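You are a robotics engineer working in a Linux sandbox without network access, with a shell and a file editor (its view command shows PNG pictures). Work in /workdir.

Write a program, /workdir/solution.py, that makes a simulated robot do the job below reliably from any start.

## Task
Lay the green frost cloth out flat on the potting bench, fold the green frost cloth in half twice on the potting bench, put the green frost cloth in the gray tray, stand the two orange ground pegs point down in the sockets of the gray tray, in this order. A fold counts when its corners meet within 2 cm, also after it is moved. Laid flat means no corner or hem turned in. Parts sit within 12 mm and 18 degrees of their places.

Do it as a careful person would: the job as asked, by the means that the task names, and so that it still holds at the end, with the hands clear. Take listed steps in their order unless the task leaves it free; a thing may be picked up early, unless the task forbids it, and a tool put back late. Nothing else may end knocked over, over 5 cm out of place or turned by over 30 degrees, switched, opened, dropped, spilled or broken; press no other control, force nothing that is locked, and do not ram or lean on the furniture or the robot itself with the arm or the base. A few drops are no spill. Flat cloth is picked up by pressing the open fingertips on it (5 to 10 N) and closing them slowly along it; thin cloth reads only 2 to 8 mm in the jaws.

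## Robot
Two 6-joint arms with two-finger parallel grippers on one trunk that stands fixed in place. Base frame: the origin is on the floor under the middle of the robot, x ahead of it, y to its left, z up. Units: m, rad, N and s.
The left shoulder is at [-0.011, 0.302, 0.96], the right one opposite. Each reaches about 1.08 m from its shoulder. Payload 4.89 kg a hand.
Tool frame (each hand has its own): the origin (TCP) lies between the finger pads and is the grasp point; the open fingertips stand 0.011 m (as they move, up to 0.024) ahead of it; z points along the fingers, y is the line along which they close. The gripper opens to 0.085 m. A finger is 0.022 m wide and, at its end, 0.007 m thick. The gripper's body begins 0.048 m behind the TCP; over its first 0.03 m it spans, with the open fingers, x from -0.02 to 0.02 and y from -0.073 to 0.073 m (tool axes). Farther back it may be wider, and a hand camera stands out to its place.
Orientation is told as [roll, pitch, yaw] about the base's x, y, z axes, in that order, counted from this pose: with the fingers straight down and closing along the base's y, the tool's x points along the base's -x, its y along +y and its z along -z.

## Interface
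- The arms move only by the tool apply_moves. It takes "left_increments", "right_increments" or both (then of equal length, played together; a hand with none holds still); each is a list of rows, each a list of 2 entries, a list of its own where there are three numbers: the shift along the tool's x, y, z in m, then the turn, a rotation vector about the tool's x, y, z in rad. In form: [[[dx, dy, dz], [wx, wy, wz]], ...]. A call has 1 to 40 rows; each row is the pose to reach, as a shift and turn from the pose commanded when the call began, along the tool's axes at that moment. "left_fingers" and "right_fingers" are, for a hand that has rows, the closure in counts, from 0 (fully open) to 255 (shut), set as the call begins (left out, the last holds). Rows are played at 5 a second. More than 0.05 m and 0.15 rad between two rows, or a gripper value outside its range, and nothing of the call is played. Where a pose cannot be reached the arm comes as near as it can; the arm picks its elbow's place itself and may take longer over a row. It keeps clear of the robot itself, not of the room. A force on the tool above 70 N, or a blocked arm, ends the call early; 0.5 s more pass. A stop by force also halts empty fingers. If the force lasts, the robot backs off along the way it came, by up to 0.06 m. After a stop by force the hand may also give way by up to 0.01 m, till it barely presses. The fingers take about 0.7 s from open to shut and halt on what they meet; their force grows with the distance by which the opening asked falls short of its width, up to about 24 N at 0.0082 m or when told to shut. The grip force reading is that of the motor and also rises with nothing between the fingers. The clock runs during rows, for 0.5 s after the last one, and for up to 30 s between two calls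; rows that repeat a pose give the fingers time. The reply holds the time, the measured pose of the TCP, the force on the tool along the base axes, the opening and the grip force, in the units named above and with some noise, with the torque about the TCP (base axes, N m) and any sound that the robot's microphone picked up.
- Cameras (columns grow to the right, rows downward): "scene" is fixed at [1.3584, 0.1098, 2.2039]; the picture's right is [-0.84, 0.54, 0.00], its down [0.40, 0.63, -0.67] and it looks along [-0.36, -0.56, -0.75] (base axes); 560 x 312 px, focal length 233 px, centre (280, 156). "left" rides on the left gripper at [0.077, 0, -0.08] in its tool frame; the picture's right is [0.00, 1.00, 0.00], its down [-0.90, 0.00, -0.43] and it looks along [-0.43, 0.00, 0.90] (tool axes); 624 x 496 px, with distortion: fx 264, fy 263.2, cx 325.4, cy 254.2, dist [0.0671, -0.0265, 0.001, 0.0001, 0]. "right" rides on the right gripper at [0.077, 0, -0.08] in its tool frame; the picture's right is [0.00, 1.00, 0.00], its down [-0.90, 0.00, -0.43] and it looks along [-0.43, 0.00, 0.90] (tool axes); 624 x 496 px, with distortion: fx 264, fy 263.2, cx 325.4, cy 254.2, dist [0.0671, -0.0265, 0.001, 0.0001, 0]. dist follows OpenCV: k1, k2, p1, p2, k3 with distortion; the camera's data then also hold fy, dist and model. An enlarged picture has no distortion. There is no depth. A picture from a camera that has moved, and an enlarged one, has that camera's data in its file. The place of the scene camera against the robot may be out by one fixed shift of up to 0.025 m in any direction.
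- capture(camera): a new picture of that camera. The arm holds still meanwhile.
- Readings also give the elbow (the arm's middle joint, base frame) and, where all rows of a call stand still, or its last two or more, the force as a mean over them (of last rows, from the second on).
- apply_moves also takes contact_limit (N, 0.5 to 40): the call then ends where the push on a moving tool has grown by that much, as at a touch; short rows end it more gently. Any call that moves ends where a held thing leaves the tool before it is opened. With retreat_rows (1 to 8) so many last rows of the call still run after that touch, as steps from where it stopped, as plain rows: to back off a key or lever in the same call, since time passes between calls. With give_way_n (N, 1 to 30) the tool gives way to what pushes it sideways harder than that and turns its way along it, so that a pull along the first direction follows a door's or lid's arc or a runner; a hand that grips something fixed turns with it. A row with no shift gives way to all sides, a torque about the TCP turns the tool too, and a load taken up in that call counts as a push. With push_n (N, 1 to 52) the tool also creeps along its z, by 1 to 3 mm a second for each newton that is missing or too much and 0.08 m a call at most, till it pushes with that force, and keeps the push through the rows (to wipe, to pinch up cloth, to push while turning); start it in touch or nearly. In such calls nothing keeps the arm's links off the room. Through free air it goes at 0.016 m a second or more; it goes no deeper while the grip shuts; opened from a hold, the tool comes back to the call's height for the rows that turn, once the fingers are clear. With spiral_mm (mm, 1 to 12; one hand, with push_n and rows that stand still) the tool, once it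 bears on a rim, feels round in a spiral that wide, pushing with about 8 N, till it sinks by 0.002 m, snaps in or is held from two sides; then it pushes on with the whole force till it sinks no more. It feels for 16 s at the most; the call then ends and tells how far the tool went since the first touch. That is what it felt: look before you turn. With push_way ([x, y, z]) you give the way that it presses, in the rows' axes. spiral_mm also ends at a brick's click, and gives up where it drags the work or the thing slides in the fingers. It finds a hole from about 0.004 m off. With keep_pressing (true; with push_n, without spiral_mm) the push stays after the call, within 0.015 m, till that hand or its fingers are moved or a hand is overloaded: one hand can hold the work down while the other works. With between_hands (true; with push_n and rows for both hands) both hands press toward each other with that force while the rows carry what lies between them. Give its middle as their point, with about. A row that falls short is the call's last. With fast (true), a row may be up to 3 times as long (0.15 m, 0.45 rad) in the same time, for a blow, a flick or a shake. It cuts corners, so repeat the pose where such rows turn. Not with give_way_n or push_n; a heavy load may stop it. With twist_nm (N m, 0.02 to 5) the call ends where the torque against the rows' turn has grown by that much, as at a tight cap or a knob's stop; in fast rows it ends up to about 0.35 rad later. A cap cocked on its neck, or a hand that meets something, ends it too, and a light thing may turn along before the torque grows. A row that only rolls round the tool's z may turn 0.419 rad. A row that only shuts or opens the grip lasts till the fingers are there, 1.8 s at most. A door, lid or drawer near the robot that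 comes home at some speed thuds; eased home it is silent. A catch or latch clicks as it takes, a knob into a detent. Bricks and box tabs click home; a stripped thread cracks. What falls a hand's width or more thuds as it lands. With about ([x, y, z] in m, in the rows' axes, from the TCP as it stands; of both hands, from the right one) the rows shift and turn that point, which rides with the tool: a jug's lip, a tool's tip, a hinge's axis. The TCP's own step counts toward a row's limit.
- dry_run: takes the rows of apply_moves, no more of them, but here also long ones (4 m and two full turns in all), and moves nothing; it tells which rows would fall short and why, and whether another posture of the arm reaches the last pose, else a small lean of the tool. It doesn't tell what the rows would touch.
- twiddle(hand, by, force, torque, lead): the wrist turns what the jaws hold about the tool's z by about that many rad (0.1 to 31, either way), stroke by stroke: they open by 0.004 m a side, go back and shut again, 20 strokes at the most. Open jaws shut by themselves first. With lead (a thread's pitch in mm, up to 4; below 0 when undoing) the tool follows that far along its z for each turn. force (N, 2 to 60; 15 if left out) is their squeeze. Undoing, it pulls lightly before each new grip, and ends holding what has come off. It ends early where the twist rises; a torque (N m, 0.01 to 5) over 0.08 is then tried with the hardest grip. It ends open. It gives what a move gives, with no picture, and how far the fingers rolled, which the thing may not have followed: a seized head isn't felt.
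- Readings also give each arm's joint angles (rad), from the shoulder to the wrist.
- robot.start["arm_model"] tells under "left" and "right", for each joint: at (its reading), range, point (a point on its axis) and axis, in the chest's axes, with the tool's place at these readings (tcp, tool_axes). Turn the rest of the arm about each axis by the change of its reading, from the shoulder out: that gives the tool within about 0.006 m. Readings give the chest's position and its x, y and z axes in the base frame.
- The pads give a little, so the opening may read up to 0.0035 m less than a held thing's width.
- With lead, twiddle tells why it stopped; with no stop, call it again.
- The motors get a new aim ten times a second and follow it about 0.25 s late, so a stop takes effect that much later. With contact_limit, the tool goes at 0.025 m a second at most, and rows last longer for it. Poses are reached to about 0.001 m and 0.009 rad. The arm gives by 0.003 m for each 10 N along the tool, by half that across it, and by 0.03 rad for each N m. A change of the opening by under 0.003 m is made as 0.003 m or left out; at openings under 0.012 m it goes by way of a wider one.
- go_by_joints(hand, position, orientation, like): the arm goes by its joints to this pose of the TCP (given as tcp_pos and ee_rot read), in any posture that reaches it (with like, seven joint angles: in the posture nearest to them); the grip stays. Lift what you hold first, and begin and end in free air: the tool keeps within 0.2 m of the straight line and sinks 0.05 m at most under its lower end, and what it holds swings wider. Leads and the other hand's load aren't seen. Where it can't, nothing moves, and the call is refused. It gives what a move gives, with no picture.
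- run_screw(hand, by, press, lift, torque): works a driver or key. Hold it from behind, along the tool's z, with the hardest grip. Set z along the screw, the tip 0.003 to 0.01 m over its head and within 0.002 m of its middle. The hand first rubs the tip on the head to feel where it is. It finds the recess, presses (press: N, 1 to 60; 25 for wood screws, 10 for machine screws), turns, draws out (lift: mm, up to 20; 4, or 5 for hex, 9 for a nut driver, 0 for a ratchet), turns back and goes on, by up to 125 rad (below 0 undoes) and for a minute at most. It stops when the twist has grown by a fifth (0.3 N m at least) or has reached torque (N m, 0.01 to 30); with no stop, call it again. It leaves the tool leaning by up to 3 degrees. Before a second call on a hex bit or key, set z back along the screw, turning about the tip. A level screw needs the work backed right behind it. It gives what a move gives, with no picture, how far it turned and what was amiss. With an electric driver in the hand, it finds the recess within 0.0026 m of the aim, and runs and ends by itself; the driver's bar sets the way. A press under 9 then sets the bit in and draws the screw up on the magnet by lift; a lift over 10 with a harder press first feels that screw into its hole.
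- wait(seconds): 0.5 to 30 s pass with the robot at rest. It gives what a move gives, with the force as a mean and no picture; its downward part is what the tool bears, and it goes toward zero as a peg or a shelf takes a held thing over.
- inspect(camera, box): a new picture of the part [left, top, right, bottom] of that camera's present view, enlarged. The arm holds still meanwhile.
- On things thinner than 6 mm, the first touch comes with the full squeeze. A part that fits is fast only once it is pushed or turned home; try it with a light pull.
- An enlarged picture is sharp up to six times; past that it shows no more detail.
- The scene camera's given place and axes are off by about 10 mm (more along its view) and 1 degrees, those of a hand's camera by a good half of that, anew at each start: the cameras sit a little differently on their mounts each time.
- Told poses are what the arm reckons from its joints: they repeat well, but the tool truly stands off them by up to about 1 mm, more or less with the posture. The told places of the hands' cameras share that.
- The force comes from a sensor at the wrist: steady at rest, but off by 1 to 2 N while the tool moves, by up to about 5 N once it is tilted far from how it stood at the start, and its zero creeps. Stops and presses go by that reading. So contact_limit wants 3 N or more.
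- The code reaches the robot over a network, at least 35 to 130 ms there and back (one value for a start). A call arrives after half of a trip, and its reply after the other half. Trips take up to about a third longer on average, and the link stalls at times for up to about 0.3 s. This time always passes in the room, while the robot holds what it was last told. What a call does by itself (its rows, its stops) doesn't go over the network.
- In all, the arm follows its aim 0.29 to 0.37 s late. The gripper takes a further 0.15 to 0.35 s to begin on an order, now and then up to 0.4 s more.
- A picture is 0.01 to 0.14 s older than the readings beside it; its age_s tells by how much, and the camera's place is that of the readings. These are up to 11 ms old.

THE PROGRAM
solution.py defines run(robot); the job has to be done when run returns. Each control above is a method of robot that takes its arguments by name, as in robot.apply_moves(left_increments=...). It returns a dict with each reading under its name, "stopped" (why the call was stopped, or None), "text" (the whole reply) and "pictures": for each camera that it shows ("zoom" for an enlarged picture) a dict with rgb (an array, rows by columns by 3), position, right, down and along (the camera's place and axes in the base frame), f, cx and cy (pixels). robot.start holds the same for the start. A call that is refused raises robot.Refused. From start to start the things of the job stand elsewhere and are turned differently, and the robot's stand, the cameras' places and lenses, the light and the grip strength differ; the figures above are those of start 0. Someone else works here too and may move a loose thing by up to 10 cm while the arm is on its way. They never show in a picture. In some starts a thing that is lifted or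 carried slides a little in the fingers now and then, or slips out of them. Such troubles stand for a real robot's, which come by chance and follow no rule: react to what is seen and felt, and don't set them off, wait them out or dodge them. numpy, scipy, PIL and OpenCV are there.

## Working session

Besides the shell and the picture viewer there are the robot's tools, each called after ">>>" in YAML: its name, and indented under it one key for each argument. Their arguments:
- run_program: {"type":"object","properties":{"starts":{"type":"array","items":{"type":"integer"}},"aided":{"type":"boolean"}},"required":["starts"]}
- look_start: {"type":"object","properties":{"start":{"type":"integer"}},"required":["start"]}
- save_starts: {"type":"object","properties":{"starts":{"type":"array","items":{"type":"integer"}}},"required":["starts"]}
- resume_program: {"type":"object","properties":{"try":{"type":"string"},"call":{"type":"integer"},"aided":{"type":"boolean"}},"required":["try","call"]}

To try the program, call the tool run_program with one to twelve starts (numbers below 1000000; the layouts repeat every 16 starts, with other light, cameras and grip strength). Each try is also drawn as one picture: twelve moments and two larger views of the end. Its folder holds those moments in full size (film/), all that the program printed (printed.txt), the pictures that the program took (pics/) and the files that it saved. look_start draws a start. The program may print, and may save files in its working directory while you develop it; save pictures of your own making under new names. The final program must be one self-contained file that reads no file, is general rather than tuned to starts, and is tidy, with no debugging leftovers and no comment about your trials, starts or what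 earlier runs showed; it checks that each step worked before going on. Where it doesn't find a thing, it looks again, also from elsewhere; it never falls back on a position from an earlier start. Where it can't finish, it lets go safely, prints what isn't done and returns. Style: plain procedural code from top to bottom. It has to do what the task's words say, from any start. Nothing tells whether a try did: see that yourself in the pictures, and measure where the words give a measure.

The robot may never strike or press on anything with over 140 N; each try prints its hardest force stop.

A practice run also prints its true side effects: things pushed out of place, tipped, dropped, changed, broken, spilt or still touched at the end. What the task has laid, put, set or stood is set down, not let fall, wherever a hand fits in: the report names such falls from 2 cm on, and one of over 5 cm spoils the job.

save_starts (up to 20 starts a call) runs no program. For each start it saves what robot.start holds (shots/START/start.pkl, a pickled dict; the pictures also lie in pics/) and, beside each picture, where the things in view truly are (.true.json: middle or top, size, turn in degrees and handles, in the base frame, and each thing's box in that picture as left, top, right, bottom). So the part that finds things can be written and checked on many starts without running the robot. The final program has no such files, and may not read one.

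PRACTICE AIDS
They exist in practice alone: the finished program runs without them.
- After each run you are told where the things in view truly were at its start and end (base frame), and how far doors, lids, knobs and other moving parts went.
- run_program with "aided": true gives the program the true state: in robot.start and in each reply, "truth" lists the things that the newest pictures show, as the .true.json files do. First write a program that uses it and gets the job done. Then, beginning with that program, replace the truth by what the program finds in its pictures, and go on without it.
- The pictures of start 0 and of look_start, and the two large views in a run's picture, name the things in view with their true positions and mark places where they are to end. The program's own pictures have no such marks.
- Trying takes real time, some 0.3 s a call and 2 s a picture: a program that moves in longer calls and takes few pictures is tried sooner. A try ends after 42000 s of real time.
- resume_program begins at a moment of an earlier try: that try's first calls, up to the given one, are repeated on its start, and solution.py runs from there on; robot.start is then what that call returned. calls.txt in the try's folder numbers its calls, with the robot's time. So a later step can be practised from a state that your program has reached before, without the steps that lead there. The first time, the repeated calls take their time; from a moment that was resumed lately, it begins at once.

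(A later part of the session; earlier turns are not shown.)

```bash
cd /workdir; cat dev/core.py
```

```text
from types import SimpleNamespace

import cv2
import numpy as np
from scipy.ndimage import gaussian_filter1d, maximum_filter1d
from scipy.optimize import least_squares
from scipy.spatial.distance import cdist
from scipy.spatial.transform import Rotation

HANDS = ("left", "right")
DOWN = np.diag([-1.0, 1.0, -1.0])
SHORT, LONG = 0.374, 0.453
EDGE, HEM, FAR, SIDE = -0.264, -0.056, 0.138, -0.195
RIGHTWARD, DRAG = np.array([0.0, -1.0]), np.array([0.914, -0.407])
PLUMB = np.pi / 2
TIP, SWIFT = 0.024, 0.1
SLANT, DEEP = 0.9, 0.032
BOTTLE = np.array([(0.056, -0.78, height) for height in (0.05, 0.1, 0.15, 0.2)])
RIM = 0.063
SOCKET = (-0.157, 0.06)
FINGERS_ROW = 318
APART = {"left": 0.25, "right": 0.55}
S = SimpleNamespace(slant=0.0)


class Unfinished(Exception):
    """A step could not be done."""


# ---------------------------------------------------------------- geometry

def unit(v):
    return np.asarray(v, float) / np.linalg.norm(v)


def heading(v):
    return np.arctan2(v[1], v[0])


def along(angle):
    return np.array([np.cos(angle), np.sin(angle)])


def wrap(angle):
    return (angle + np.pi) % (2 * np.pi) - np.pi


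def cross(a, b):
    return a[..., 0] * b[..., 1] - a[..., 1] * b[..., 0]


def to_bench(point):
    return S.axes.T @ (np.asarray(point) - S.origin)


def set_frame(origin, yaw):
    """Work in the frame with this origin and yaw from now on."""
    S.origin, S.axes = np.array(origin, float), Rotation.from_euler("z", yaw).as_matrix()
    S.shoulder = {h: to_bench(np.add(S.robot.start["chest position"], S.robot.start["arm_model"][h]["point"][0]))
                  for h in HANDS}
    S.aim, S.told = {}, {}
    for hand in HANDS:
        take_bearings(hand, 0.0)


def take_bearings(hand, yaw_near):
    """Make the pose that a hand has the one that it is meant to have."""
    place, axes = S.told[hand] = tool(hand)
    roll, pitch, yaw = Rotation.from_matrix(axes @ DOWN).as_euler("xyz")
    S.aim[hand] = np.array([*place, yaw_near + wrap(yaw - yaw_near), -pitch, roll])


def tool(hand):
    axes = Rotation.from_euler("xyz", S.now[hand + "_ee_rot"]).as_matrix() @ DOWN
    return to_bench(S.now[hand + "_tcp_pos"]), S.axes.T @ axes


def attitude(yaw=0.0, tilt=0.0, roll=0.0):
    return Rotation.from_euler("xyz", [roll, -tilt, yaw]).as_matrix() @ DOWN


def leaning(yaw, tilt, roll, swing):
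    """An attitude's angles after the wrist has swung toward a level direction by as much as that is long."""
    axes = Rotation.from_rotvec([-swing[1], swing[0], 0]).as_matrix() @ attitude(yaw, tilt, roll)
    roll, pitch, turned = Rotation.from_matrix(axes @ DOWN).as_euler("xyz")
    return yaw + wrap(turned - yaw), -pitch, roll


def arm_span(hand, place, axes):
    """How far upper arm and forearm must stretch for a tool pose, and the arm's bearing."""
    wrist = place - 0.242 * axes[:, 2] - S.shoulder[hand]
    offset = -0.134 if hand == "left" else 0.134
    bearing = heading(wrist) - np.arcsin(np.clip(offset / np.hypot(*wrist[:2]), -1, 1))
    side = np.array([*along(bearing + np.pi / 2), 0])
    return np.linalg.norm(wrist - offset * side - 0.1 * unit(np.cross(axes[:, 2], side))), bearing


def bearing_to(hand, spot):
    return arm_span(hand, np.array([*spot[:2], 0.0]), DOWN)[1]


def skeleton(hand, place, axes):
    """Points along the middle of an arm's links for a tool pose."""
    span, bearing = arm_span(hand, place, axes)
    side = np.array([*along(bearing + np.pi / 2), 0])
    base, offset, centre = S.shoulder[hand], (-0.134 if hand == "left" else 0.134) * side, place - 0.242 * axes[:, 2]
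    wrist = centre - 0.1 * unit(np.cross(axes[:, 2], side))
    way, run = unit(wrist - offset - base), min(0.425, (span ** 2 + 0.425 ** 2 - 0.392 ** 2) / (2 * span))
    elbow = base + run * way + np.sqrt(0.425 ** 2 - run ** 2) * np.cross(way, side)
    joints = [base, base + offset, elbow + offset, elbow, wrist - offset, wrist, centre, place + axes @ [0.03, 0, -0.07]]
    return np.concatenate([np.linspace(a, b, 10) for a, b in zip(joints, joints[1:])])


def strain(hand, place, axes):
    """By how much a tool pose is too far out, too near the arm's base or too near the bottle, and where to lean."""
    links, (span, bearing) = skeleton(hand, place, axes), arm_span(hand, place, axes)
    outward = np.array([*along(bearing), (place - links[0])[2]])
    cramped = max(0.18 - cdist(links[60:], links[:20]).min(), 0.2 - np.hypot(*(links[60] - links[0])[:2]), 0.161 - span)
    return max((span - 0.805, outward), (cramped, (links[0] - place) * [1, 1, 0]),
               (0.105 - cdist(links[30:], BOTTLE).min(), np.array([0, -1, 0])), key=lambda pair: pair[0])


def reaching(hand, pose, most=1.6):
    """The tool's place and axes for a pose, leaning about the fingertips as far as the arm demands."""
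    axes, options = attitude(*pose[3:]), []
    tips = pose[:3] + TIP * axes[:, 2]
    for _ in np.arange(0, most, 0.03):
        place = tips - TIP * axes[:, 2]
        excess, way = strain(hand, place, axes)
        options.append((excess, place, axes))
        if excess < 0:
            break
        axes = Rotation.from_rotvec(0.03 * unit(np.cross(axes[:, 2], way))).as_matrix() @ axes
    return min(options, key=lambda option: option[0])[1:]


def clearance(poses):
    """The least distance between the two arms' links, with the hands at these poses or else where they are."""
    return cdist(*(skeleton(h, *reaching(h, np.array(poses.get(h, S.aim[h]), float))) for h in HANDS)).min()


def within_reach(hand, pose):
    """Whether a hand can take a pose just as it is given."""
    return strain(hand, np.array(pose[:3]), attitude(*pose[3:]))[0] < 0 and abs(pose[3] - bearing_to(hand, pose)) < 2.8


def farthest(hand, y, z, lean):
    """How far over the bench a hand gets along a line, leaning by no more than so much."""
    for x in np.arange(0.2, EDGE, -0.01):
        if strain(hand, *reaching(hand, np.array([x, y, z + TIP, 0, 0, 0]), lean))[0] < 0:
            break
    return x


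# ------------------------------------------------------------------ motion

def act(name, **args):
    reply = getattr(S.robot, name)(**args)
    if "left_tcp_pos" in reply:
        S.now = reply
    return reply


def between(hand, start, end, share):
    """A pose part of the way from one to another, passing wide of the arm's base."""
    pose, base = start + share * (end - start), S.shoulder[hand][:2]
    radius = max(np.linalg.norm(pose[:2] - base), min(0.3, *(np.linalg.norm(p[:2] - base) for p in (start, end))))
    return np.array([*(base + radius * unit(pose[:2] - base)), *pose[2:]])


def move(step=0.045, fingers=None, settle=0, pressed=False, options=None, returning=False, **ways):
    """Lead hands through poses (x, y, z, yaw, tilt, roll); what is None or left out stays. True if undisturbed."""
    pace, origin = max(1.0, step / 0.045), {h: [tuple(S.aim[h])] for h in ways}
    rows = {h: [S.told[h] if pressed else tool(h)] for h in ways}
    for leg in zip(*ways.values()):
        ends = {h: np.array([old if new is None else new for old, new in zip(S.aim[h], [*pose] + [None] * 6)])
                for h, pose in zip(ways, leg)}
        count = max(max(np.linalg.norm((ends[h] - S.aim[h])[:3]) / step,
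                        np.linalg.norm((ends[h] - S.aim[h])[3:]) / (0.13 * pace)) for h in ways)
        for share in [*np.linspace(0, 1, int(count) + 2)[1:], 1.0][:None if pace > 1 and count > 0.1 else -1]:
            poses = {h: reaching(h, between(h, S.aim[h], ends[h], share)) for h in ways}
            gaps = {h: (place - rows[h][-1][0], Rotation.from_matrix(rows[h][-1][1].T @ axes).as_rotvec())
                    for h, (place, axes) in poses.items()}
            parts = 1 + int(max(max(np.linalg.norm(shift) / 0.048, np.linalg.norm(turn) / 0.14)
                                for shift, turn in gaps.values()) / pace)
            for hand, (shift, turn) in gaps.items():
                for _ in range(parts):
                    place, axes = rows[hand][-1]
                    rows[hand].append((place + shift / parts, axes @ Rotation.from_rotvec(turn / parts).as_matrix()))
        S.aim.update(ends)
    rows = {h: way + way[-1:] * settle for h, way in rows.items()}
    for first in range(0, len(next(iter(rows.values()))) - 1, 39):
        args = dict(options or {}, fast=True) if pace > 1 else dict(options or {})
        for hand, way in rows.items():
            place, axes = way[first]
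            args[hand + "_increments"] = [[(axes.T @ (p - place)).tolist(),
                                           Rotation.from_matrix(axes.T @ a).as_rotvec().tolist()]
                                          for p, a in way[first + 1:first + 40]]
            S.told[hand] = way[:first + 40][-1]
            if fingers is not None:
                args[hand + "_fingers"] = fingers
        reply = act("apply_moves", **args)
        if reply["stopped"] or max(np.linalg.norm(tool(h)[0] - S.told[h][0]) for h in ways) > 0.012:
            for hand in ways:
                take_bearings(hand, S.aim[hand][3])
            if "other arm" in reply["text"] and not returning:
                move(returning=True, **origin)
            return False
    return True


def can_go(hand, *poses):
    """Whether the robot says that a hand gets through these poses just as they are given."""
    place, axes = tool(hand)
    rows = [[(axes.T @ (pose[:3] - place)).tolist(), Rotation.from_matrix(axes.T @ attitude(*pose[3:])).as_rotvec().tolist()]
            for pose in np.array(poses)]
    return "short" not in S.robot.dry_run(**{hand + "_increments": rows})["text"]


def other(hand):
    return HANDS[hand == "left"]


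def parked(hand):
    """A pose for an idle hand, out of the other's way."""
    x, y = S.shoulder[hand][:2]
    spot = (max(x + 0.15, -0.45), min(y + 0.42, 0.67)) if hand == "left" else (max(x + 0.32, -0.25), -0.8)
    return (*spot, 0.36, 0.0, 0.0, 0.0)


def lift(hand, height):
    """The waypoint straight above a hand that is at least so high."""
    return None, None, max(S.aim[hand][2], height)


def park(hand):
    if np.linalg.norm(S.aim[hand] - parked(hand)) > 0.01:
        move(**{hand: [lift(hand, 0.2), parked(hand)]}, step=SWIFT, fingers=0)


def grip(hands, fingers, rows=2, **options):
    args = {}
    for hand in hands:
        args[hand + "_increments"] = [[[0, 0, 0], [0, 0, 0]]] * rows
        args[hand + "_fingers"] = fingers
    act("apply_moves", **args, **options)


def counts(opening):
    return int(round(255 * (1 - opening / 0.0853)))


# ------------------------------------------------------------------ seeing

def camera(picture, fix):
    """Place and axes of the camera in the working frame, with its mount's error taken out."""
    axes = S.axes.T @ np.array([picture["right"], picture["down"], picture["along"]]).T
    return to_bench(picture["position"]) + axes @ fix[:3], axes @ Rotation.from_rotvec(fix[3:]).as_matrix()


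def project(picture, fix, points):
    place, axes = camera(picture, fix)
    seen = (points - place) @ axes
    x, y = (np.clip(seen[..., i] / np.maximum(seen[..., 2], 1e-3), -1.5, 1.5) for i in (0, 1))
    k1, k2, p1, p2, k3 = picture.get("dist", np.zeros(5))
    r = x * x + y * y
    radial = 1 + k1 * r + k2 * r ** 2 + k3 * r ** 3
    x, y = x * radial + 2 * p1 * x * y + p2 * (r + 2 * x * x), y * radial + p1 * (r + 2 * y * y) + 2 * p2 * x * y
    return np.stack([picture["cx"] + picture["f"] * x, picture["cy"] + picture.get("fy", picture["f"]) * y], -1)


def top_view(picture, fix, middle, half, height, cell):
    """The picture drawn onto a level square (columns along x, rows along y), and which cells it shows."""
    ticks = np.arange(-half, half, cell)
    x, y = np.meshgrid(middle[0] + ticks, middle[1] + ticks)
    pixels = project(picture, fix, np.dstack([x, y, np.full_like(x, height)])).astype(np.float32)
    rgb = cv2.remap(np.ascontiguousarray(picture["rgb"]), pixels, None, cv2.INTER_CUBIC)
    shown = (pixels > 1).all(-1) & (pixels < np.array(picture["rgb"].shape[1::-1]) - 2).all(-1)
    return SimpleNamespace(rgb=rgb, shown=shown, pixels=pixels, corner=np.array(middle[:2]) - half, cell=cell, x=x, y=y)


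def logs_of(view):
    return np.log(cv2.GaussianBlur(view.rgb.astype(np.float32), (0, 0), 1.0) + 6).transpose(2, 0, 1)


def green_of(view):
    """Cells that are greener than the bench round them, in light or shade."""
    red, green, blue = logs_of(view)
    tint = green - (red + blue) / 2
    ground = np.median(np.append(tint[view.shown & (tint < 0.12)], 0.02))
    mask = ((tint > ground + 0.075) & (green > red - 0.05) & view.shown).astype(np.uint8)
    return cv2.morphologyEx(cv2.medianBlur(mask, 3), cv2.MORPH_CLOSE, np.ones((3, 3)))


def outline_of(view, mask):
    """The largest patch's border, counterclockwise, a point every millimetre; None without one."""
    borders = cv2.findContours(mask, cv2.RETR_EXTERNAL, cv2.CHAIN_APPROX_NONE)[0]
    border = max(borders, key=cv2.contourArea, default=None)
    if border is None or cv2.contourArea(border) * view.cell ** 2 < 0.0004:
        return None
    line = gaussian_filter1d(border[:, 0] * view.cell + view.corner, 1.0, axis=0, mode="wrap")
    line = line if cross(line, np.roll(line, -1, 0)).sum() > 0 else line[::-1]
    length = np.concatenate([[0], np.cumsum(np.linalg.norm(np.diff(line, axis=0), axis=1))])
    return np.stack([np.interp(np.arange(0, length[-1], 0.001), length, line[:, i]) for i in (0, 1)], 1)


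def straight_run(line):
    """How many millimetres of a line run straight from its start."""
    for length in range(10, min(len(line) // 2, 600), 5):
        if np.abs(cross(line[:length] - line[0], unit(line[length] - line[0]))).max() > 0.0012 + 0.000025 * length:
            break
    return length


def corners_of(line):
    """The outline's points that may be corners of the cloth, with their inward direction and a merit."""
    back, ahead = line - np.roll(line, 16, 0), np.roll(line, -16, 0) - line
    turn = np.arctan2(cross(back, ahead), (back * ahead).sum(1))
    found = []
    for index in np.flatnonzero((turn > 0.9) & (turn == maximum_filter1d(turn, 25, mode="wrap"))):
        onward = np.roll(line, -index, 0)
        sides = onward[4:], onward[::-1][3:]
        a, b = (unit(side[12:20].mean(0) - side[:8].mean(0)) for side in sides)
        angle = np.arctan2(cross(a, b), a @ b)
        if not 0.3 < angle < 2.4:
            continue
        tip = sides[0][:20].mean(0) + a * cross(sides[1][:20].mean(0) - sides[0][:20].mean(0), b) / cross(a, b)
        blunt = np.linalg.norm(line - tip, axis=1).min() * np.tan(angle / 2)
        runs = [straight_run(side) / 1000 for side in sides]
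        merit = -abs(angle - 1.55) / 0.25 - max(0, blunt - 0.0012) / 0.001 + np.log(min(*runs, 0.08) / 0.02)
        found.append(SimpleNamespace(place=tip if blunt < 0.003 and angle > 1.1 else line[index], inward=unit(a + b),
                                     index=index, angle=angle, blunt=blunt, runs=runs, merit=merit))
    return found


def orange_of(view):
< truncated lines 337-377 >
...ddle, yaw and sockets in a view drawn at the height of its rim; None if it does not show."""
    at, rings, best = shade_of(view), rings_in(view), (0.9, None)
    for left, left_merit in rings:
        for right, right_merit in rings:
            if abs(np.linalg.norm(left - right) - 2 * SOCKET[1]) < 0.006:
                across = unit(left - right)
                ahead = np.array([across[1], -across[0]])
                middle = (left + right) / 2 - SOCKET[0] * ahead
                walls = middle + np.array([np.outer(np.linspace(-0.13, 0.0, 30), ahead) + side * 0.122 * across
                                           for side in (1, -1)])
                rim = np.tanh(np.ptp([at(walls + shift * across) for shift in np.linspace(-0.004, 0.004, 7)], axis=0) / 0.3)
                merit = min(left_merit, right_merit) + rim.mean(1).min()
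                if merit > best[0]:
                    best = merit, SimpleNamespace(middle=middle, yaw=heading(ahead), sockets=[left, right], merit=merit)
    return best[1]


def landmarks(picture):
    """Distinct spots on the bench in a picture: their rays in the camera's axes, looks and bearings."""
    place, axes = camera(picture, np.zeros(6))
    view = top_view(picture, np.zeros(6), place, 1.3 * place[2], 0.0, place[2] / 300)
    usable = (cv2.erode(view.shown.astype(np.uint8), np.ones((9, 9))) > 0) & (view.pixels[..., 1] < FINGERS_ROW)
    usable &= (view.x > EDGE) & (view.x < 0.2) & (view.y > -0.75)
    keys, looks = cv2.SIFT_create(2000, contrastThreshold=0.006).detectAndCompute(
        cv2.cvtColor(view.rgb, cv2.COLOR_RGB2GRAY), usable.astype(np.uint8))
    spots = np.array([[*((np.array(k.pt) - 0.25) * view.cell + view.corner), 0] for k in keys]).reshape(-1, 3)
    return SimpleNamespace(spots=spots, rays=(spots - place) @ axes, looks=looks, angles=np.radians([k.angle for k in keys]))


def mount_error(pictures):
    """The camera's shift and turn on its mount that make the pictures agree, and how many spots bear it out."""
    marks, pairs = [landmarks(p) for p in pictures], []
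    for i, a in enumerate(marks):
        for j, b in enumerate(marks[:i]):
            if min(len(a.spots), len(b.spots)) > 1:
                same = np.array([(m.queryIdx, m.trainIdx) for m, n in cv2.BFMatcher().knnMatch(a.looks, b.looks, k=2)
                                 if m.distance < 0.8 * n.distance], int).reshape(-1, 2).T
                same = same[:, (np.linalg.norm(a.spots[same[0]] - b.spots[same[1]], axis=1) < 0.04)
                            & (np.cos(a.angles[same[0]] - b.angles[same[1]]) > 0.9)]
                pairs.append(((i, a.rays[same[0]]), (j, b.rays[same[1]])))

    def misses(fix):
        cameras, gaps = [camera(p, fix) for p in pictures], [0.05 * fix]
        for pair in pairs:
            ends = []
            for index, rays in pair:
                place, rays = cameras[index][0], rays @ cameras[index][1].T
                ends.append(place[:2] - rays[:, :2] * place[2] / rays[:, 2:])
            gaps.append((ends[0] - ends[1]).ravel())
        return np.concatenate(gaps)

    fix = np.zeros(6)
    for scale in (0.01, 0.003, 0.001, 0.0005):
        fix = least_squares(misses, fix, loss="cauchy", f_scale=scale, x_scale=0.01).x
    return fix, (np.abs(misses(fix)[6:]).reshape(-1, 2).max(1) < 0.001).sum()


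def snap(hand):
    return act("capture", camera=hand)["pictures"][hand]


def lens_now(hand):
    """The data of a hand's camera as it stands."""
    place, axes = tool(hand)
    return dict(S.lens[hand], position=S.origin + S.axes @ (place + axes @ S.mount[hand][0]),
                **dict(zip(("right", "down", "along"), (S.axes @ axes @ S.mount[hand][1]).T)))


def enlarged(hand, middle, half, height, lowest):
    """A sharp picture of a level square, from where the hand stands."""
    lens = lens_now(hand)
    pixels = project(lens, S.fix[hand], np.array([[middle[0] + a, middle[1] + b, height]
                                                  for a in (-half, 0, half) for b in (-half, 0, half)]))
    low, high = np.maximum(pixels.min(0), 0), np.minimum(pixels.max(0), [lens["rgb"].shape[1], lowest])
    return act("inspect", camera=hand, box=[int(v) for v in (*low, *high)])["pictures"]["zoom"]


def zoom(hand, middle, half, height=0.002, cell=0.001, lowest=FINGERS_ROW):
    return top_view(enlarged(hand, middle, half, height, lowest), S.fix[hand], middle, half, height, cell)


def eye_pose(hand, eye, *angles):
    """The pose that puts the hand's camera at a place."""
    return (*(np.array(eye) - attitude(*angles) @ S.mount[hand][0]), *angles, *[0] * (3 - len(angles)))


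# ------------------------------------------------------------------ survey

def wake(robot):
    S.robot, S.now = robot, robot.start
    set_frame((0, 0, 0.8), 0.0)
    S.lens = {h: robot.start["pictures"][h] for h in HANDS}
    S.fix = {h: np.zeros(6) for h in HANDS}
    S.mount = {}
    for hand in HANDS:
        (place, axes), (eye, eye_axes) = tool(hand), camera(S.lens[hand], S.fix[hand])
        S.mount[hand] = axes.T @ (eye - place), axes.T @ eye_axes


def find_kit():
    """Take the bench's frame roughly from the two pegs, seen from high above."""
    for ahead, aside, yaw in ((0.5, 0.0, 0.0), (0.6, 0.15, 0.3), (0.42, -0.15, -0.3), (0.65, -0.1, 0.0)):
        move(left=[(ahead, aside + 0.25, 0.47, yaw)], right=[(ahead, aside - 0.3, 0.47, yaw)], fingers=0, settle=1)
        for hand in HANDS:
            pegs = pegs_in(top_view(snap(hand), S.fix[hand], (0.6, 0.0), 0.8, 0.022, 0.002))
            for a in pegs:
                for b in pegs:
                    gap = b.place - a.place
                    if 0.1 < np.linalg.norm(gap) < 0.18 and a.way @ b.way < -0.9 and cross(a.place, gap) > 0:
                        yaw = heading(gap) - np.pi / 2
                        set_frame((*((a.place + b.place) / 2 + 0.227 * along(yaw)), S.origin[2]), yaw)
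                        return
    raise Unfinished("the pegs and the tray were not found")


def survey():
    """Measure the bench's height, the cameras' mounts and the tray, whose middle becomes the frame's origin."""
    find_kit()
    move(left=[(-0.21, 0.2, 0.3, 0.0), (None, None, 0.055)], right=[(-0.05, -0.45, 0.4, 0.0), ()], fingers=255)
    if move(left=[(None, None, -0.02)], step=0.01, options={"contact_limit": 4}):
        raise Unfinished("the bench was not felt")
    S.origin[2] += tool("left")[0][2] - TIP
    S.aim["left"][2] = TIP
    move(left=[(None, None, 0.25)])
    eyes = {"left": (-0.2, 0.06, 0.32), "right": (-0.1, -0.45, 0.32)}
    pictures = {h: [] for h in HANDS}
    for angles in ((1.0, -0.2, 0.0), (0.0, -0.2, 0.4), (0.0, -0.2, -0.4), (-0.9, -0.2, 0.0), (0.0, 0.1, 0.0)):
        move(**{h: [eye_pose(h, eyes[h], *angles)] for h in HANDS}, fingers=0, settle=2)
        for hand in HANDS:
            pictures[hand].append(snap(hand))
    for hand in HANDS:
        S.fix[hand], support = mount_error(pictures[hand])
        note('fix', hand, (S.fix[hand] * 1000).round(1), support)
    tray = find_tray()
    set_frame(S.origin + S.axes @ [*tray.middle, 0], heading(S.axes[:, 0]) + tray.yaw)


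def feel_edge():
    """Where the bench's front face is, by a touch with the side of the shut fingertips."""
    park("right")
    move(left=[lift("left", 0.15), (EDGE - 0.035, SIDE - 0.04, 0.1, 0.0, 0.0, 0.0), (None, None, TIP - 0.012)], fingers=255)
    if move(left=[(EDGE + 0.02,)], step=0.004, options={"contact_limit": 4}):
        raise Unfinished("the bench's edge was not felt")
    brink = tips_of("left")[0] + 0.011
    note('brink', round(brink, 4), S.now['left_force'])
    move(left=[(brink - 0.02,), lift("left", 0.15)])
    return brink


def find_tray():
    for x, y, z, yaw in ((-0.2, 0.0, 0.32, 0.0), (-0.17, 0.06, 0.36, 0.4), (-0.25, -0.05, 0.42, -0.3)):
        move(left=[eye_pose("left", (x, y, z), yaw, 0.0)], fingers=0, settle=1)
        tray = tray_in(zoom("left", (-0.1, 0.0), 0.2, RIM, 0.0007))
        if tray:
            return tray
    raise Unfinished("the tray was not found")


# ------------------------------------------------------------------- cloth

def overview():
    """The cloth's outline, seen by the right hand from above the free part of the bench."""
    for y, height, half in ((-0.45, 0.52, 0.36), (-0.35, 0.6, 0.5), (-0.55, 0.58, 0.5)):
        for x in np.arange(max(-0.12, S.shoulder["right"][0] + 0.45), -0.5, -0.02):
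            pose = eye_pose("right", (x, y, height), 0.0, np.arctan2(np.array([-0.3, 0.22]) - x, height).mean() - 0.18)
            if within_reach("right", pose):
                break
        move(right=[lift("right", 0.15), pose], step=SWIFT, fingers=0, settle=1)
        view = zoom("right", (-0.04, y - 0.02), half)
        line = outline_of(view, green_of(view) * ((view.x < -0.01) | (view.y > -0.725)) * (view.x < 0.25))
        shown('over', view, line)
        if line is not None:
            return line
    raise Unfinished("the cloth was not found")


def roomy(spot, yaw, tilt, level):
    """Whether the hand's camera stays clear of the bench, the kit and the things beyond the free part."""
    x, y, z = np.array([*spot, level]) + attitude(yaw, tilt) @ [0.1, 0, -0.104]
    return z > (0.1 if y > -0.16 else 0.06) and not (x > -0.04 and y < -0.7) and not (x > 0.15 and y > -0.25)


def pinch_attitude(hand, spots, closing, yaw_near=None, level=0.0):
    """Yaw and tilt, with level fingertips, that reach some spots and close as nearly as may be along a direction."""
    bearing, options = bearing_to(hand, spots[0]), []
    for half_turn in (0, np.pi):
        for skew in np.arange(-8, 9) / 10:
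            yaw = bearing + wrap(heading(closing) - np.pi / 2 + half_turn + skew - bearing)
            for tilt in np.arange(-8, 4) / 10:
                cost = 2 * abs(skew) + abs(tilt) + 0.15 * abs(yaw - (bearing if yaw_near is None else yaw_near))
                options.append((cost, yaw, tilt))
    for _, yaw, tilt in sorted(options):
        if (roomy(spots[0], yaw, tilt, level)
                and all(within_reach(hand, tips_at(spot, z, yaw, tilt)) for spot in spots for z in (0.0, 0.03))
                and all(clearance({hand: tips_at(spots[0], z, yaw, tilt)}) > 0.175 for z in (0.0, 0.1))):
            return yaw, tilt
    return None


def tips_at(spot, height, yaw, tilt, roll=0.0):
    """The pose that has the shut fingertips at a height over a spot."""
    return (*(np.array([*spot, height]) - TIP * attitude(yaw, tilt, roll)[:, 2]), yaw, tilt, roll)


def tips_of(hand):
    place, axes = tool(hand)
    return place + TIP * axes[:, 2]


def holds(hand):
    return 0.0008 < S.now[hand + "_opening"] < 0.02


def rise(hand, heights, **options):
    """Go straight up by these heights, counted from the commanded pose."""
    up = tool(hand)[1][2]
    act("apply_moves", **{hand + "_increments": [[(up * h).tolist(), [0, 0, 0]] for h in heights]}, **options)
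    S.aim[hand][:3] = tool(hand)[0]


def ahead_at(opening):
    """How far the fingertips stand ahead of the TCP."""
    return TIP - 0.057 + np.sqrt(0.057 ** 2 - (opening / 2 - 0.0063) ** 2)


def standing(spot, height, opening, yaw, tilt, roll):
    """The pose that has the point between the fingertips over a spot and their lowest edge at a height."""
    axes = attitude(yaw, tilt, roll)
    drop = 0.011 * abs(axes[2, 0]) + (opening / 2 + 0.007) * abs(axes[2, 1])
    return (*(np.array([*spot, height + drop]) - ahead_at(opening) * axes[:, 2]), yaw, tilt, roll)


def astride(hold, opening, height, step):
    """The pose with the inner finger on the cloth at the hold's depth and the outer one lower by a step."""
    roll = hold.side * np.clip(step / (opening + 0.007), -0.16, 0.16)
    return standing(hold.place + (hold.depth - opening / 2) * hold.inward, height, opening, hold.yaw, hold.tilt, roll)


def wrench(hand):
    return np.array([S.now[hand + "_force"], S.now[hand + "_ft_torque"]]) @ S.axes


def finger_loads(hand, hold, zero):
    """What the inner fingertip bears, and what the outer one."""
    opening, (force, torque) = S.now[hand + "_opening"], wrench(hand) - zero
    torque = torque - np.cross(ahead_at(opening) * tool(hand)[1][:, 2], force)
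    surplus = torque @ np.cross([*hold.inward, 0], [0, 0, 1]) / (opening / 2 + 0.0035)
    return (force[2] + surplus) / 2, (force[2] - surplus) / 2


def hold_at(hand, place, inward, layers, depth, yaw_near=None, level=0.0):
    """How a hand may gather so many layers at a place on the cloth's edge; None if it cannot."""
    stance = pinch_attitude(hand, [place + share * depth * inward for share in (0.45, 1.0)], inward, yaw_near, level)
    return stance and SimpleNamespace(place=np.array(place[:2]), inward=inward, layers=layers, depth=depth, yaw=stance[0],
                                      tilt=stance[1], side=np.sign(along(stance[0] + np.pi / 2) @ inward))


def gather(hand, hold):
    """Press both fingertips evenly astride the cloth's edge and sweep it up against the inner one; tells the opening."""
    wide, step, height = hold.depth + 0.008, 0.0008 * hold.layers, -0.005; D.f = []
    move(**{hand: [lift(hand, 0.1), astride(hold, wide, 0.08, step), astride(hold, wide, 0.02, step)]}, fingers=counts(wide), settle=3)
    zero = wrench(hand)
    move(**{hand: [astride(hold, wide, height, step)]}, step=0.012, settle=3)
    for opening in (wide, *np.arange(wide, 0.014, -0.008), 0.0):
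        inner, outer = finger_loads(hand, hold, zero); D.f.append('%.0f/%.0f' % (inner, outer))
        step += np.clip((inner - outer) / 12000, -0.0008, 0.0008) * (S.now[hand + "_opening"] > 0.03)
        height += np.clip(inner + outer - 9, -5, 5) * 0.0003
        move(**{hand: [astride(hold, opening, height, step)]}, fingers=counts(opening), pressed=True, settle=3)
    move(**{hand: [astride(hold, 0.0, 0.012, step)]}, step=0.012, settle=1)
    note('   gather', hand, hold.depth, ' '.join(D.f), S.now[hand + "_opening"], inhand(hand))
    return S.now[hand + "_opening"]


def pinch(hand, hold, roll=0.07, level=0.0):
    """Press the open fingertips on the cloth, close them along it and lift a little; tells the opening.

    Near its base an arm is stiff, so there, as from a wide opening, the fingers close bit by bit.
    """
    spot, stance = hold.place + hold.depth * hold.inward, (hold.yaw, hold.tilt, roll * hold.side)
    wide = min(2 * hold.depth + 0.01, 0.062) if roll else 0.045
    move(**{hand: [lift(hand, level + 0.1)] + [tips_at(spot, level + z, *stance) for z in (0.08, 0.015)]}, fingers=counts(wide), settle=1)
    move(**{hand: [tips_at(spot, -0.015, *stance)]}, step=0.01, options={"contact_limit": 4})
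    rise(hand, [-0.002])
    if wide > 0.055 or np.linalg.norm(spot - S.shoulder[hand][:2]) < 0.55:
        for opening in np.linspace(wide, 0.012, 5)[1:]:
            grip([hand], counts(opening), rows=1)
    rise(hand, [0, 0.008, 0.016], **{hand + "_fingers": 255})
    note('   pinch', hand, hold.depth, S.now[hand + "_opening"], near(hand))
    return S.now[hand + "_opening"]
```

```bash
cd /workdir; cat dev/flat.py
```

```text
def corners_within(view, line):
    """The outline's corners, but for those that the view's own border makes."""
    inside = cv2.erode(view.shown.astype(np.uint8), np.ones((21, 21)), borderValue=0)
    return [c for c in (corners_of(line) if line is not None else [])
            if inside[tuple(np.clip((c.place - view.corner) / view.cell, 0, len(inside) - 1).astype(int)[::-1])]]


def blunt_corner(line, inward):
    """The outline's outermost point against a direction, taken for a corner that is turned in."""
    return SimpleNamespace(place=line[np.argmin(line @ inward)], inward=unit(inward), merit=-4.0)


def closer_look(hand, corner, yaw, tilt):
    """A corner as it shows from close above it, or None."""
    above = (*(np.array([*corner.place, 0.0]) - 0.125 * attitude(yaw, tilt)[:, 2]), yaw, tilt, 0.0)
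    move(**{hand: [lift(hand, 0.12), above]}, step=SWIFT, fingers=0, settle=1)
    view = zoom(hand, corner.place, 0.07, cell=0.0005)
    line = outline_of(view, green_of(view))
    shown('close', view, line)
    if line is None or np.linalg.norm(line - corner.place, axis=1).min() > 0.03:
        return None
    alike = [c for c in corners_within(view, line) if np.linalg.norm(c.place - corner.place) < 0.035 and c.inward @ corner.inward > 0.7]
    blunt = blunt_corner(line[np.linalg.norm(line - corner.place, axis=1) < 0.035], corner.inward)
    return max(alike + [blunt], key=lambda c: c.merit)


def pick_corner(hand, corner, yaw_near=None):
    """Look at a corner from close by and pinch it. A thin grip may hold the mere tip, so it is taken anew once."""
    depth, raised = 0.016, False
    for _ in range(4):
        hold = hold_at(hand, corner.place, corner.inward, 1, depth, yaw_near)
        corner = hold and closer_look(hand, corner, hold.yaw, hold.tilt)
        hold = corner and hold_at(hand, corner.place, corner.inward, 1, depth, yaw_near)
        if not hold:
            note('   no stance', hand, corner and corner.place)
            return False
        opening = pinch(hand, hold)
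        if opening > (0.00135 if raised else 0.00175):
            return True
        raised = opening > 0.0008
        depth = 0.015 if raised else min(depth + 0.005, 0.026)
        grip([hand], counts(0.04))
    return False


def slide(hand, start, shift, closing=RIGHTWARD, level=0.0):
    """Press the shut fingertips on something that lies about so high and draw it along."""
    stance = pinch_attitude(hand, [start + shift, start], closing, level=level)
    if stance:
        move(**{hand: [lift(hand, 0.14)] + [standing(start, level + z, 0.0, *stance, 0.0) for z in (0.08, 0.015)]}, fingers=255)
        move(**{hand: [standing(start, -0.004, 0.0, *stance, 0.0)]}, step=0.012, options={"contact_limit": 4})
        move(**{hand: [(None, None, S.aim[hand][2] - 0.002), (*(S.aim[hand][:2] + shift),)]}, step=0.02, settle=1)
        note('   slide', start.round(3), shift.round(3), S.now[hand + '_force'])
        move(**{hand: [lift(hand, 0.12)]})


def turn_out(corner):
    """Stroke outward with one slanting fingertip just above the cloth, which opens a corner that lies turned in."""
    hold = hold_at("right", corner.place, corner.inward, 1, 0.04)

    def stroke(run, height):
        return standing(corner.place + run * corner.inward, height, 0.045, hold.yaw, hold.tilt, -0.45 * hold.side)

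    move(right=[lift("right", 0.1), stroke(0.035, 0.07), stroke(0.035, 0.012)], fingers=counts(0.045))
    move(right=[stroke(0.035, -0.004)], step=0.012, options={"contact_limit": 4})
    level = S.aim["right"][2] - stroke(0.035, 0.0)[2] + 0.0025
    move(right=[stroke(0.035, level), stroke(-0.04, level), stroke(-0.045, 0.03), stroke(-0.02, 0.08)], step=0.012)
    note('   turn out', corner.place.round(3), round(level, 4))


def let_go(*hands, opening=0.06):
    grip(hands, counts(opening), rows=3)
    move(**{h: [(None, None, S.aim[h][2] + 0.1)] for h in hands})


# ------------------------------------------------- the cloth in both hands

def on_hem(hand, left, across, span, station, give):
    """The pose of a hand that holds its end of a hem at a station, its wrist giving way outward by so much."""
    (forward, height, slope), ahead, side = station, np.array([-across[1], across[0]]), -1 if hand == "left" else 1
    square, flat = round(np.cos(S.turn[hand])), np.cos(slope) ** 2
    spot = left + forward * ahead + (span / 2 + side * (span / 2 - 0.01 * flat)) * across
    yaw = heading(across) + S.turn[hand] + side * abs(square) * np.arctan(np.cos(slope))
    tilt = -side * square * np.arcsin(np.sin(slope) / np.sqrt(2))
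    roll = -0.35 * np.cos(yaw) if hand == "left" and not square else 0.0
    swing = side * across * APART[hand] * flat * (span < 0.2) + give * unit(spot - S.shoulder[hand][:2])
    if hand == "left" and S.slant:
        swing = -S.slant * flat * unit(across + np.sign(np.cos(slope)) * ahead)
    return tips_at(spot, height, *leaning(yaw, tilt, roll, swing))


def by_hem(left, across, span, way):
    """Ways for the hands that hold a hem from its left end on, through (distance ahead, height, the cloth's slope)."""
    stations = [max(({h: on_hem(h, left, across, span, station, give * (h == "right")) for h in HANDS}
                     for give in (0.0, 0.2, 0.4, 0.6, 0.8)), key=lambda poses: min(clearance(poses), 0.18)) for station in way]
    return {h: [poses[h] for poses in stations] for h in HANDS}


def carry(span, way, **options):
    """Lead the held hem, square to the bench, through (x, height, the cloth's slope)."""
    return move(**by_hem(np.array([0.0, SIDE - 0.02 * (span < 0.378)]), RIGHTWARD, span, way), **options)


def both_hold():
    return all(holds(h) for h in HANDS)


def hang(slope, longest):
    """Lift the cloth in both hands, turn it square to the bench and draw it taut; tells the hands' distance or None."""
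    left, right = (tips_of(h)[:2] for h in HANDS)
    span, top = np.linalg.norm(right - left) - 0.03, [(-0.17, LONG + 0.02, PLUMB)]
    move(**by_hem(left, unit(right - left), span, [(0.0, 0.07, (3 * slope + PLUMB) / 4)]), step=0.04)
    if both_hold() and carry(span, top):
        carry(longest, top, step=0.003 if slope else 0.0012, options={"contact_limit": 3})
        span = np.linalg.norm(tips_of("left") - tips_of("right")) - 0.003
        note('span %.3f' % span, [(S.now[h + '_opening'], near(h), round(np.degrees(S.aim[h][3]))) for h in HANDS], S.now['right_force']); scene('hang', 0.25, 0.42)
        return span if both_hold() else None
    return None


def drop_of(span):
    """How far the cloth hangs down when it is held by a long hem or by a short one."""
    return SHORT if span > 0.378 else LONG


def trailing(start, travel, drop, low):
    """The way of a hem that lays the cloth hanging from it on the bench, touching down at a shallow angle."""
    runs = np.linspace(0, abs(travel), 9)
    heights = np.maximum(low, drop - np.interp(runs, (0, 0.05, 0.12, 0.205, 0.305, 0.6), (0.008, 0.026, 0.053, 0.118, 0.224, 0.65)))
    bends = np.minimum(2.4 * runs, np.interp(heights, (0.012, 0.07, 0.15, 0.26), (1.38, 1.0, 0.6, 0.33)))
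    return [*zip(start + np.sign(travel) * runs, heights, PLUMB + np.sign(travel) * bends)]


def lay(span, start, end, low):
    """Lay the hanging cloth on the bench from one x to another, and bring the held hem down there."""
    drop = drop_of(span)
    return (carry(span, [(start, drop + 0.02, PLUMB)], settle=4)
            and carry(span, trailing(start, end - start, drop, low) + [(end, low, PLUMB + 1.38 * np.sign(end - start))],
                      step=0.025, settle=1))


# ------------------------------------------------------------- laying flat

def usable(corner):
    x, y = corner.place
    return EDGE + 0.012 < x < 0.22 and -0.76 < y < -0.165 and hold_at("right", corner.place, corner.inward, 1, 0.04)


def comb(span):
    """Let the cloth down before the bench and draw it over the edge, which strokes its lower hem straight."""
    end = min(FAR, farthest("left", SIDE, 0.03, 0.65))
    carry(span, [(EDGE - 0.045, SHORT + 0.03, PLUMB)], settle=4)
    carry(span, [(EDGE - 0.045, min(0.3, end - EDGE - 0.05), PLUMB), (end - 0.08, 0.08, 2.5), (end, 0.022, 2.95)], step=0.025, settle=1)


def trailing_tips():
    """The corners of the cloth that lies before the left hand which the right may take next, the best first."""
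    line = overview()
    tips = [c for c in corners_of(line) if c.inward[0] < -0.3 and c.merit > -4]
    farthest_out = blunt_corner(line, [-1.0, 0.0])
    tips += [farthest_out] * all(np.linalg.norm(c.place - farthest_out.place) > 0.03 for c in tips)
    tips = [c for c in tips if c.place[0] > EDGE + 0.07 and usable(c)]
    note('tips', [(c.place.round(3), round(c.merit, 1)) for c in tips])
    return sorted(tips, key=lambda c: -np.clip(c.merit, -2.0, -0.5) - 10 * c.place[1])[:2]


def next_corner(span, triangle):
    """Lay the cloth down toward the robot and move the right hand on to a corner that trails next to the left one."""
    start = min(farthest("left", SIDE - 0.02, 0.29 if triangle else LONG, 1.6), farthest("right", SIDE, 0.0, 0.2) + 0.045, 0.1)
    if triangle:
        carry(span, [(min(start, 0.01), 0.315, PLUMB)], settle=4)
        carry(span, [(min(start, 0.01) - 0.14, 0.215, 1.25), (-0.235, 0.05, 0.6)], step=0.025)
    else:
        lay(span, start, -0.25, 0.05)
    if not both_hold():
        return False
    let_go("right")
    move(left=[(-0.27, -0.185) if triangle else (-0.29, -0.2) if start > 0.03 else (-0.36, -0.15)])
    S.turn = {"left": max(S.turn["left"] - np.pi, -1.25), "right": 0.0}
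    tips = trailing_tips() if holds("left") else []
    for tip in tips:
        if pick_corner("right", tip, -1.0):
            if S.now["right_opening"] < 0.0025 or tip is tips[-1]:
                return True
            let_go("right")
    return False


def spread(slope, longest):
    """With two corners in the hands, go on to a hem, the long one if it may be; True if the cloth was laid out by it."""
    span, fresh = hang(slope, longest), slope != PLUMB
    if span and not (fresh and span > 0.378):
        span, fresh = next_corner(span, not fresh) and hang(np.pi, 0.58), False
    if span and span > LONG + 0.015:
        span = next_corner(span, True) and hang(np.pi, 0.58)
    if not span or span > LONG + 0.015:
        return False
    if fresh and span > 0.39:
        comb(span)
    else:
        lay(span, EDGE + 0.01, min(0.05, farthest("left", SIDE - 0.02, 0.01, 0.5)), 0.09)
    scene('away', 0.05, 0.36)
    if not both_hold():
        return False
    let_go(*HANDS, opening=0.07)
    return True


def watch_edge():
    """The outline and corners of what lies on the bench by its front edge, as the left hand sees them."""
    view = zoom("left", (-0.16, -0.28), 0.16)
    line = outline_of(view, green_of(view) * (view.x > EDGE + 0.003))
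    shown('tail', view)
    return line, corners_within(view, line)


def take_tail():
    """Draw the cloth that hangs from the right hand over the bench's edge, and take its last corner in the left."""
    crossing, aside = np.array([EDGE, -0.235]), along(-0.9)
    for height in (0.38, 0.27):
        park("left")
        move(right=[(None, None, 0.32, None, 0, 0), (-0.2, -0.3, 0.62, 0.9), (*(crossing - 0.05 * DRAG),)], settle=4)
        move(right=[(None, None, height), (*(crossing + (height - 0.04) * DRAG), 0.24)], step=0.03)
        if not holds("right"):
            return False
        move(left=[eye_pose("left", (-0.25, -0.1, 0.3), 0.0, 0.0)], step=SWIFT, fingers=0, settle=1)
        for _ in range(6):
            line = watch_edge()[0]
            if line is None or line[:, 0].min() > EDGE + 0.025:
                break
            pull = 0.022 if line[:, 0].min() > EDGE + 0.006 else 0.045
            move(right=[(*(S.aim["right"][:3] + pull * np.array([*DRAG, 0.3])),)], step=0.02, settle=1)
        reach, height = min(np.linalg.norm(S.aim["right"][:2] - crossing), 0.46), S.aim["right"][2] - 0.05
        for more in (0.0, 0.06):
            move(right=[(*(crossing + (reach + more) * aside), height, 0.65)])
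            tail = min(watch_edge()[1], key=lambda c: c.place @ DRAG - 0.012 * max(c.merit, -3), default=None)
            note('tail', tail and (tail.place.round(3), round(tail.merit, 1)), near('right'))
            if not holds("right"):
                return False
            if tail and tail.place[0] > EDGE + 0.012 and -0.335 < tail.place[1] < -0.165:
                if pick_corner("left", tail, 0.8):
                    return True
                break
    move(right=[(None, None, 0.06)])
    let_go("right")
    return False


def make_room(corner):
    """Lean the right hand about its fingertips if its arm would bar the left one from a corner."""
    if clearance({"left": (*corner.place, 0.12, 0.8, 0.3, 0.0)}) < 0.21:
        move(right=[tips_at(tips_of("right")[:2], 0.02, S.aim["right"][3], -0.55)])


def take_hem(hem):
    """Take the near hem's left and right corner in the two hands, or else nothing."""
    left, right = hem
    way = heading(right.place - left.place)
    if not pick_corner("right", right, way + np.pi / 4):
        return False
    make_room(left)
    if not pick_corner("left", left, 0.8):
        let_go("right")
        return False
    S.turn = {"left": np.pi * round((S.aim["left"][3] - way + np.pi / 4) / np.pi), "right": 0.0}
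    return True


def box_of(line):
    """The outline's near left, far left, far right and near right corners."""
    return np.array([line[np.argmax(line @ way)] for way in ([-1, 1], [1, 1], [1, -1], [-1, -1])])


def area_of(line):
    return cross(line, np.roll(line, -1, 0)).sum() / 2


def four_corners(line):
    """Where the outline's four sides would meet, in the order of its box, and how far the cloth keeps from there."""
    corners = []
    for outward in ([-1, 1], [1, 1], [1, -1], [-1, -1]):
        onward = np.roll(line, -np.argmax(line @ outward), 0)
        (p, a), (q, b) = ((side[35:65].mean(0), unit((side[65:95] - side[35:65]).mean(0))) for side in (onward, onward[::-1]))
        tip = p + a * cross(q - p, b) / cross(a, b) if abs(a @ b) < 0.3 else onward[0] + 0.03 * unit(outward)
        gaps = np.linalg.norm(line - tip, axis=1)
        corners.append(SimpleNamespace(tip=tip, gap=gaps.min(), place=line[gaps.argmin()], inward=-unit(outward)))
    return corners


def tidy_up(line, stroked):
    """If the cloth lies open by a long hem, turn out a corner or draw it away from the bench's edge; True if so."""
    box = box_of(line)
    far, lags = box[1:3], FAR - box[1:3, 0]
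    if not (LONG - 0.06 < far[0, 1] - far[1, 1] < LONG + 0.02 and area_of(line) > -0.85 * area_of(box)):
        return False
    overhangs = line[:, 0].min() < EDGE + 0.014
    ears = [c for c in four_corners(line) if c.gap > 0.011 and not times_in(stroked, c.place) and usable(c)]
    aside = np.clip(SIDE + 0.005 - LONG / 2 - far[:, 1].mean(), -0.03, 0.03)
    if ears and len(stroked) < 5 and (overhangs or area_of(line) > 0.92 * SHORT * LONG):
        stroked.append(ears[0].place)
        turn_out(ears[0])
    elif overhangs and lags.min() > 0.03:
        middle = line[np.argmin(np.linalg.norm(line - far.mean(0), axis=1))]
        slide("right", middle - [0.03, 0.0], np.array([lags.min() - 0.01, aside]))
    elif overhangs and lags.max() > 0.004:
        side = lags.argmax()
        slide("right", far[side] + [-0.025, 0.025 if side else -0.025], np.array([min(lags[side] + 0.012, 0.06), aside / 2]))
    else:
        return False
    return True


def near_hem(line):
    """The two ends of the outline's near side, be they sound corners or not; None if they make no hem."""
    ends = []
    for inward in ([1.0, -1.0], [1.0, 1.0]):
        blunt = blunt_corner(line, inward)
        ends.append(max([blunt] + [c for c in corners_of(line) if np.linalg.norm(c.place - blunt.place) < 0.025
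                                   and c.inward @ blunt.inward > 0.8], key=lambda c: c.merit))
    hem = ends[1].place - ends[0].place
    return ends if 0.27 < -hem[1] < LONG + 0.02 and abs(hem[0]) < 0.15 else None


def draw_off_board(hem):
    """If a hem's left corner lies on the board, draw the hem to the right by its other corner."""
    left, right = hem
    if left.place[1] < -0.168 or not usable(right):
        return False
    slide("right", right.place + 0.035 * right.inward, (left.place[1] + 0.21) * RIGHTWARD)
    return True


def dent_of(line):
    """How far the outline strays from four straight sides."""
    box = np.array([c.tip for c in four_corners(line)])
    return np.abs([cross(line - a, unit(b - a)) for a, b in zip(box, np.roll(box, 1, 0))]).min(0).max()


def lies_flat(line):
    box = box_of(line)
    return (area_of(line) > 0.965 * SHORT * LONG and max(c.gap for c in four_corners(line)) <= 0.011 and dent_of(line) < 0.016
            and np.linalg.norm(box[0] - box[3]) > LONG - 0.03 and box[0, 1] > -0.3 and box[:, 0].min() > EDGE + 0.008)


def lies_folded(line):
    return area_of(line) < 0.58 * SHORT * LONG and len(line) > 600 and dent_of(line) < 0.02 and max(c.gap for c in four_corners(line)) < 0.025


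def take_any(line, tried):
    """Take the likeliest corner in the right hand, or else any part of the cloth's edge; of folds, the top layer."""
    corner = max(filter(usable, corners_of(line)), key=lambda c: c.merit - 3 * times_in(tried, c.place), default=None)
    if corner and times_in(tried, corner.place) < 2:
        tried.append(corner.place)
        if lies_folded(line):
            pinch("right", hold_at("right", corner.place + 0.02 * corner.inward, corner.inward, 1, 0.035), roll=0.0)
        else:
            pick_corner("right", corner)
        return
    sides = np.roll(line, -8, 0) - np.roll(line, 8, 0)
    edge = [SimpleNamespace(place=place, inward=along(heading(side) + np.pi / 2)) for place, side in zip(line[::20], sides[::20])]
    edge.sort(key=lambda e: times_in(tried, e.place) - np.linalg.norm(e.place - line.mean(0)))
    spot = next(filter(usable, edge), None)
    if spot is None:
        raise Unfinished("the cloth lies out of reach")
    tried.append(spot.place)
    gather("right", hold_at("right", spot.place, spot.inward, 1, 0.04))


def times_in(tried, place):
    return sum(np.linalg.norm(place - earlier) < 0.015 for earlier in tried)


def clear_hands():
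    """Put down what the left hand holds, unless the right holds it too, and get that hand out of the way."""
    S.slant = 0.0
    if both_hold():
        let_go("left")
    elif holds("left"):
        park("right")
        y = next((y for y in (-0.33, -0.28) if clearance({"left": (-0.17, y, 0.56, 0, 0, 0)}) > 0.19), -0.24)
        move(left=[(None, None, 0.3, None, 0, 0), (-0.17, y, 0.56, 0.0)], settle=2)
        move(left=[(None, None, 0.25), (min(0.0, farthest("left", y, 0.0, 0.5)), y, 0.05)], step=0.035)
        let_go("left")
    park("left")


def lay_flat():
    """Open the cloth till it lies flat with a long hem toward the robot; tells its outline."""
    tried, stroked, laid, passes = [], [], False, 0
    for _ in range(60):
        clear_hands()
        if not holds("right"):
            line = overview()
            note('area %.2f' % (area_of(line) / SHORT / LONG), *(['gaps', [round(c.gap * 1000) for c in four_corners(line)], 'dent %.0f' % (dent_of(line) * 1000), 'T', D.truth and D.truth['lies_open']] if area_of(line) > 0.8 * SHORT * LONG else []))
            if lies_flat(line):
                return line
            if S.now['time'] - D.t0 > D.cap: raise Unfinished('slow')
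            if tidy_up(line, stroked):
                continue
            share = area_of(line) / SHORT / LONG
            hem = near_hem(line) if (share > 0.3 if laid else share > 0.55 and not lies_folded(line)) else None
            stroked, passes = [], passes + 1
            if hem and passes < 6 and draw_off_board(hem):
                continue
            if hem and passes < 6 and all(map(usable, hem)):
                laid = not take_hem(hem) or spread(0.0, np.linalg.norm(hem[0].place - hem[1].place) + 0.04)
                continue
            take_any(line, tried)
        laid, passes = False, 0
        if holds("right") and take_tail():
            S.turn = {h: np.pi / 2 for h in HANDS}
            laid = spread(PLUMB, 0.6)
    raise Unfinished("the cloth does not lie flat")
```

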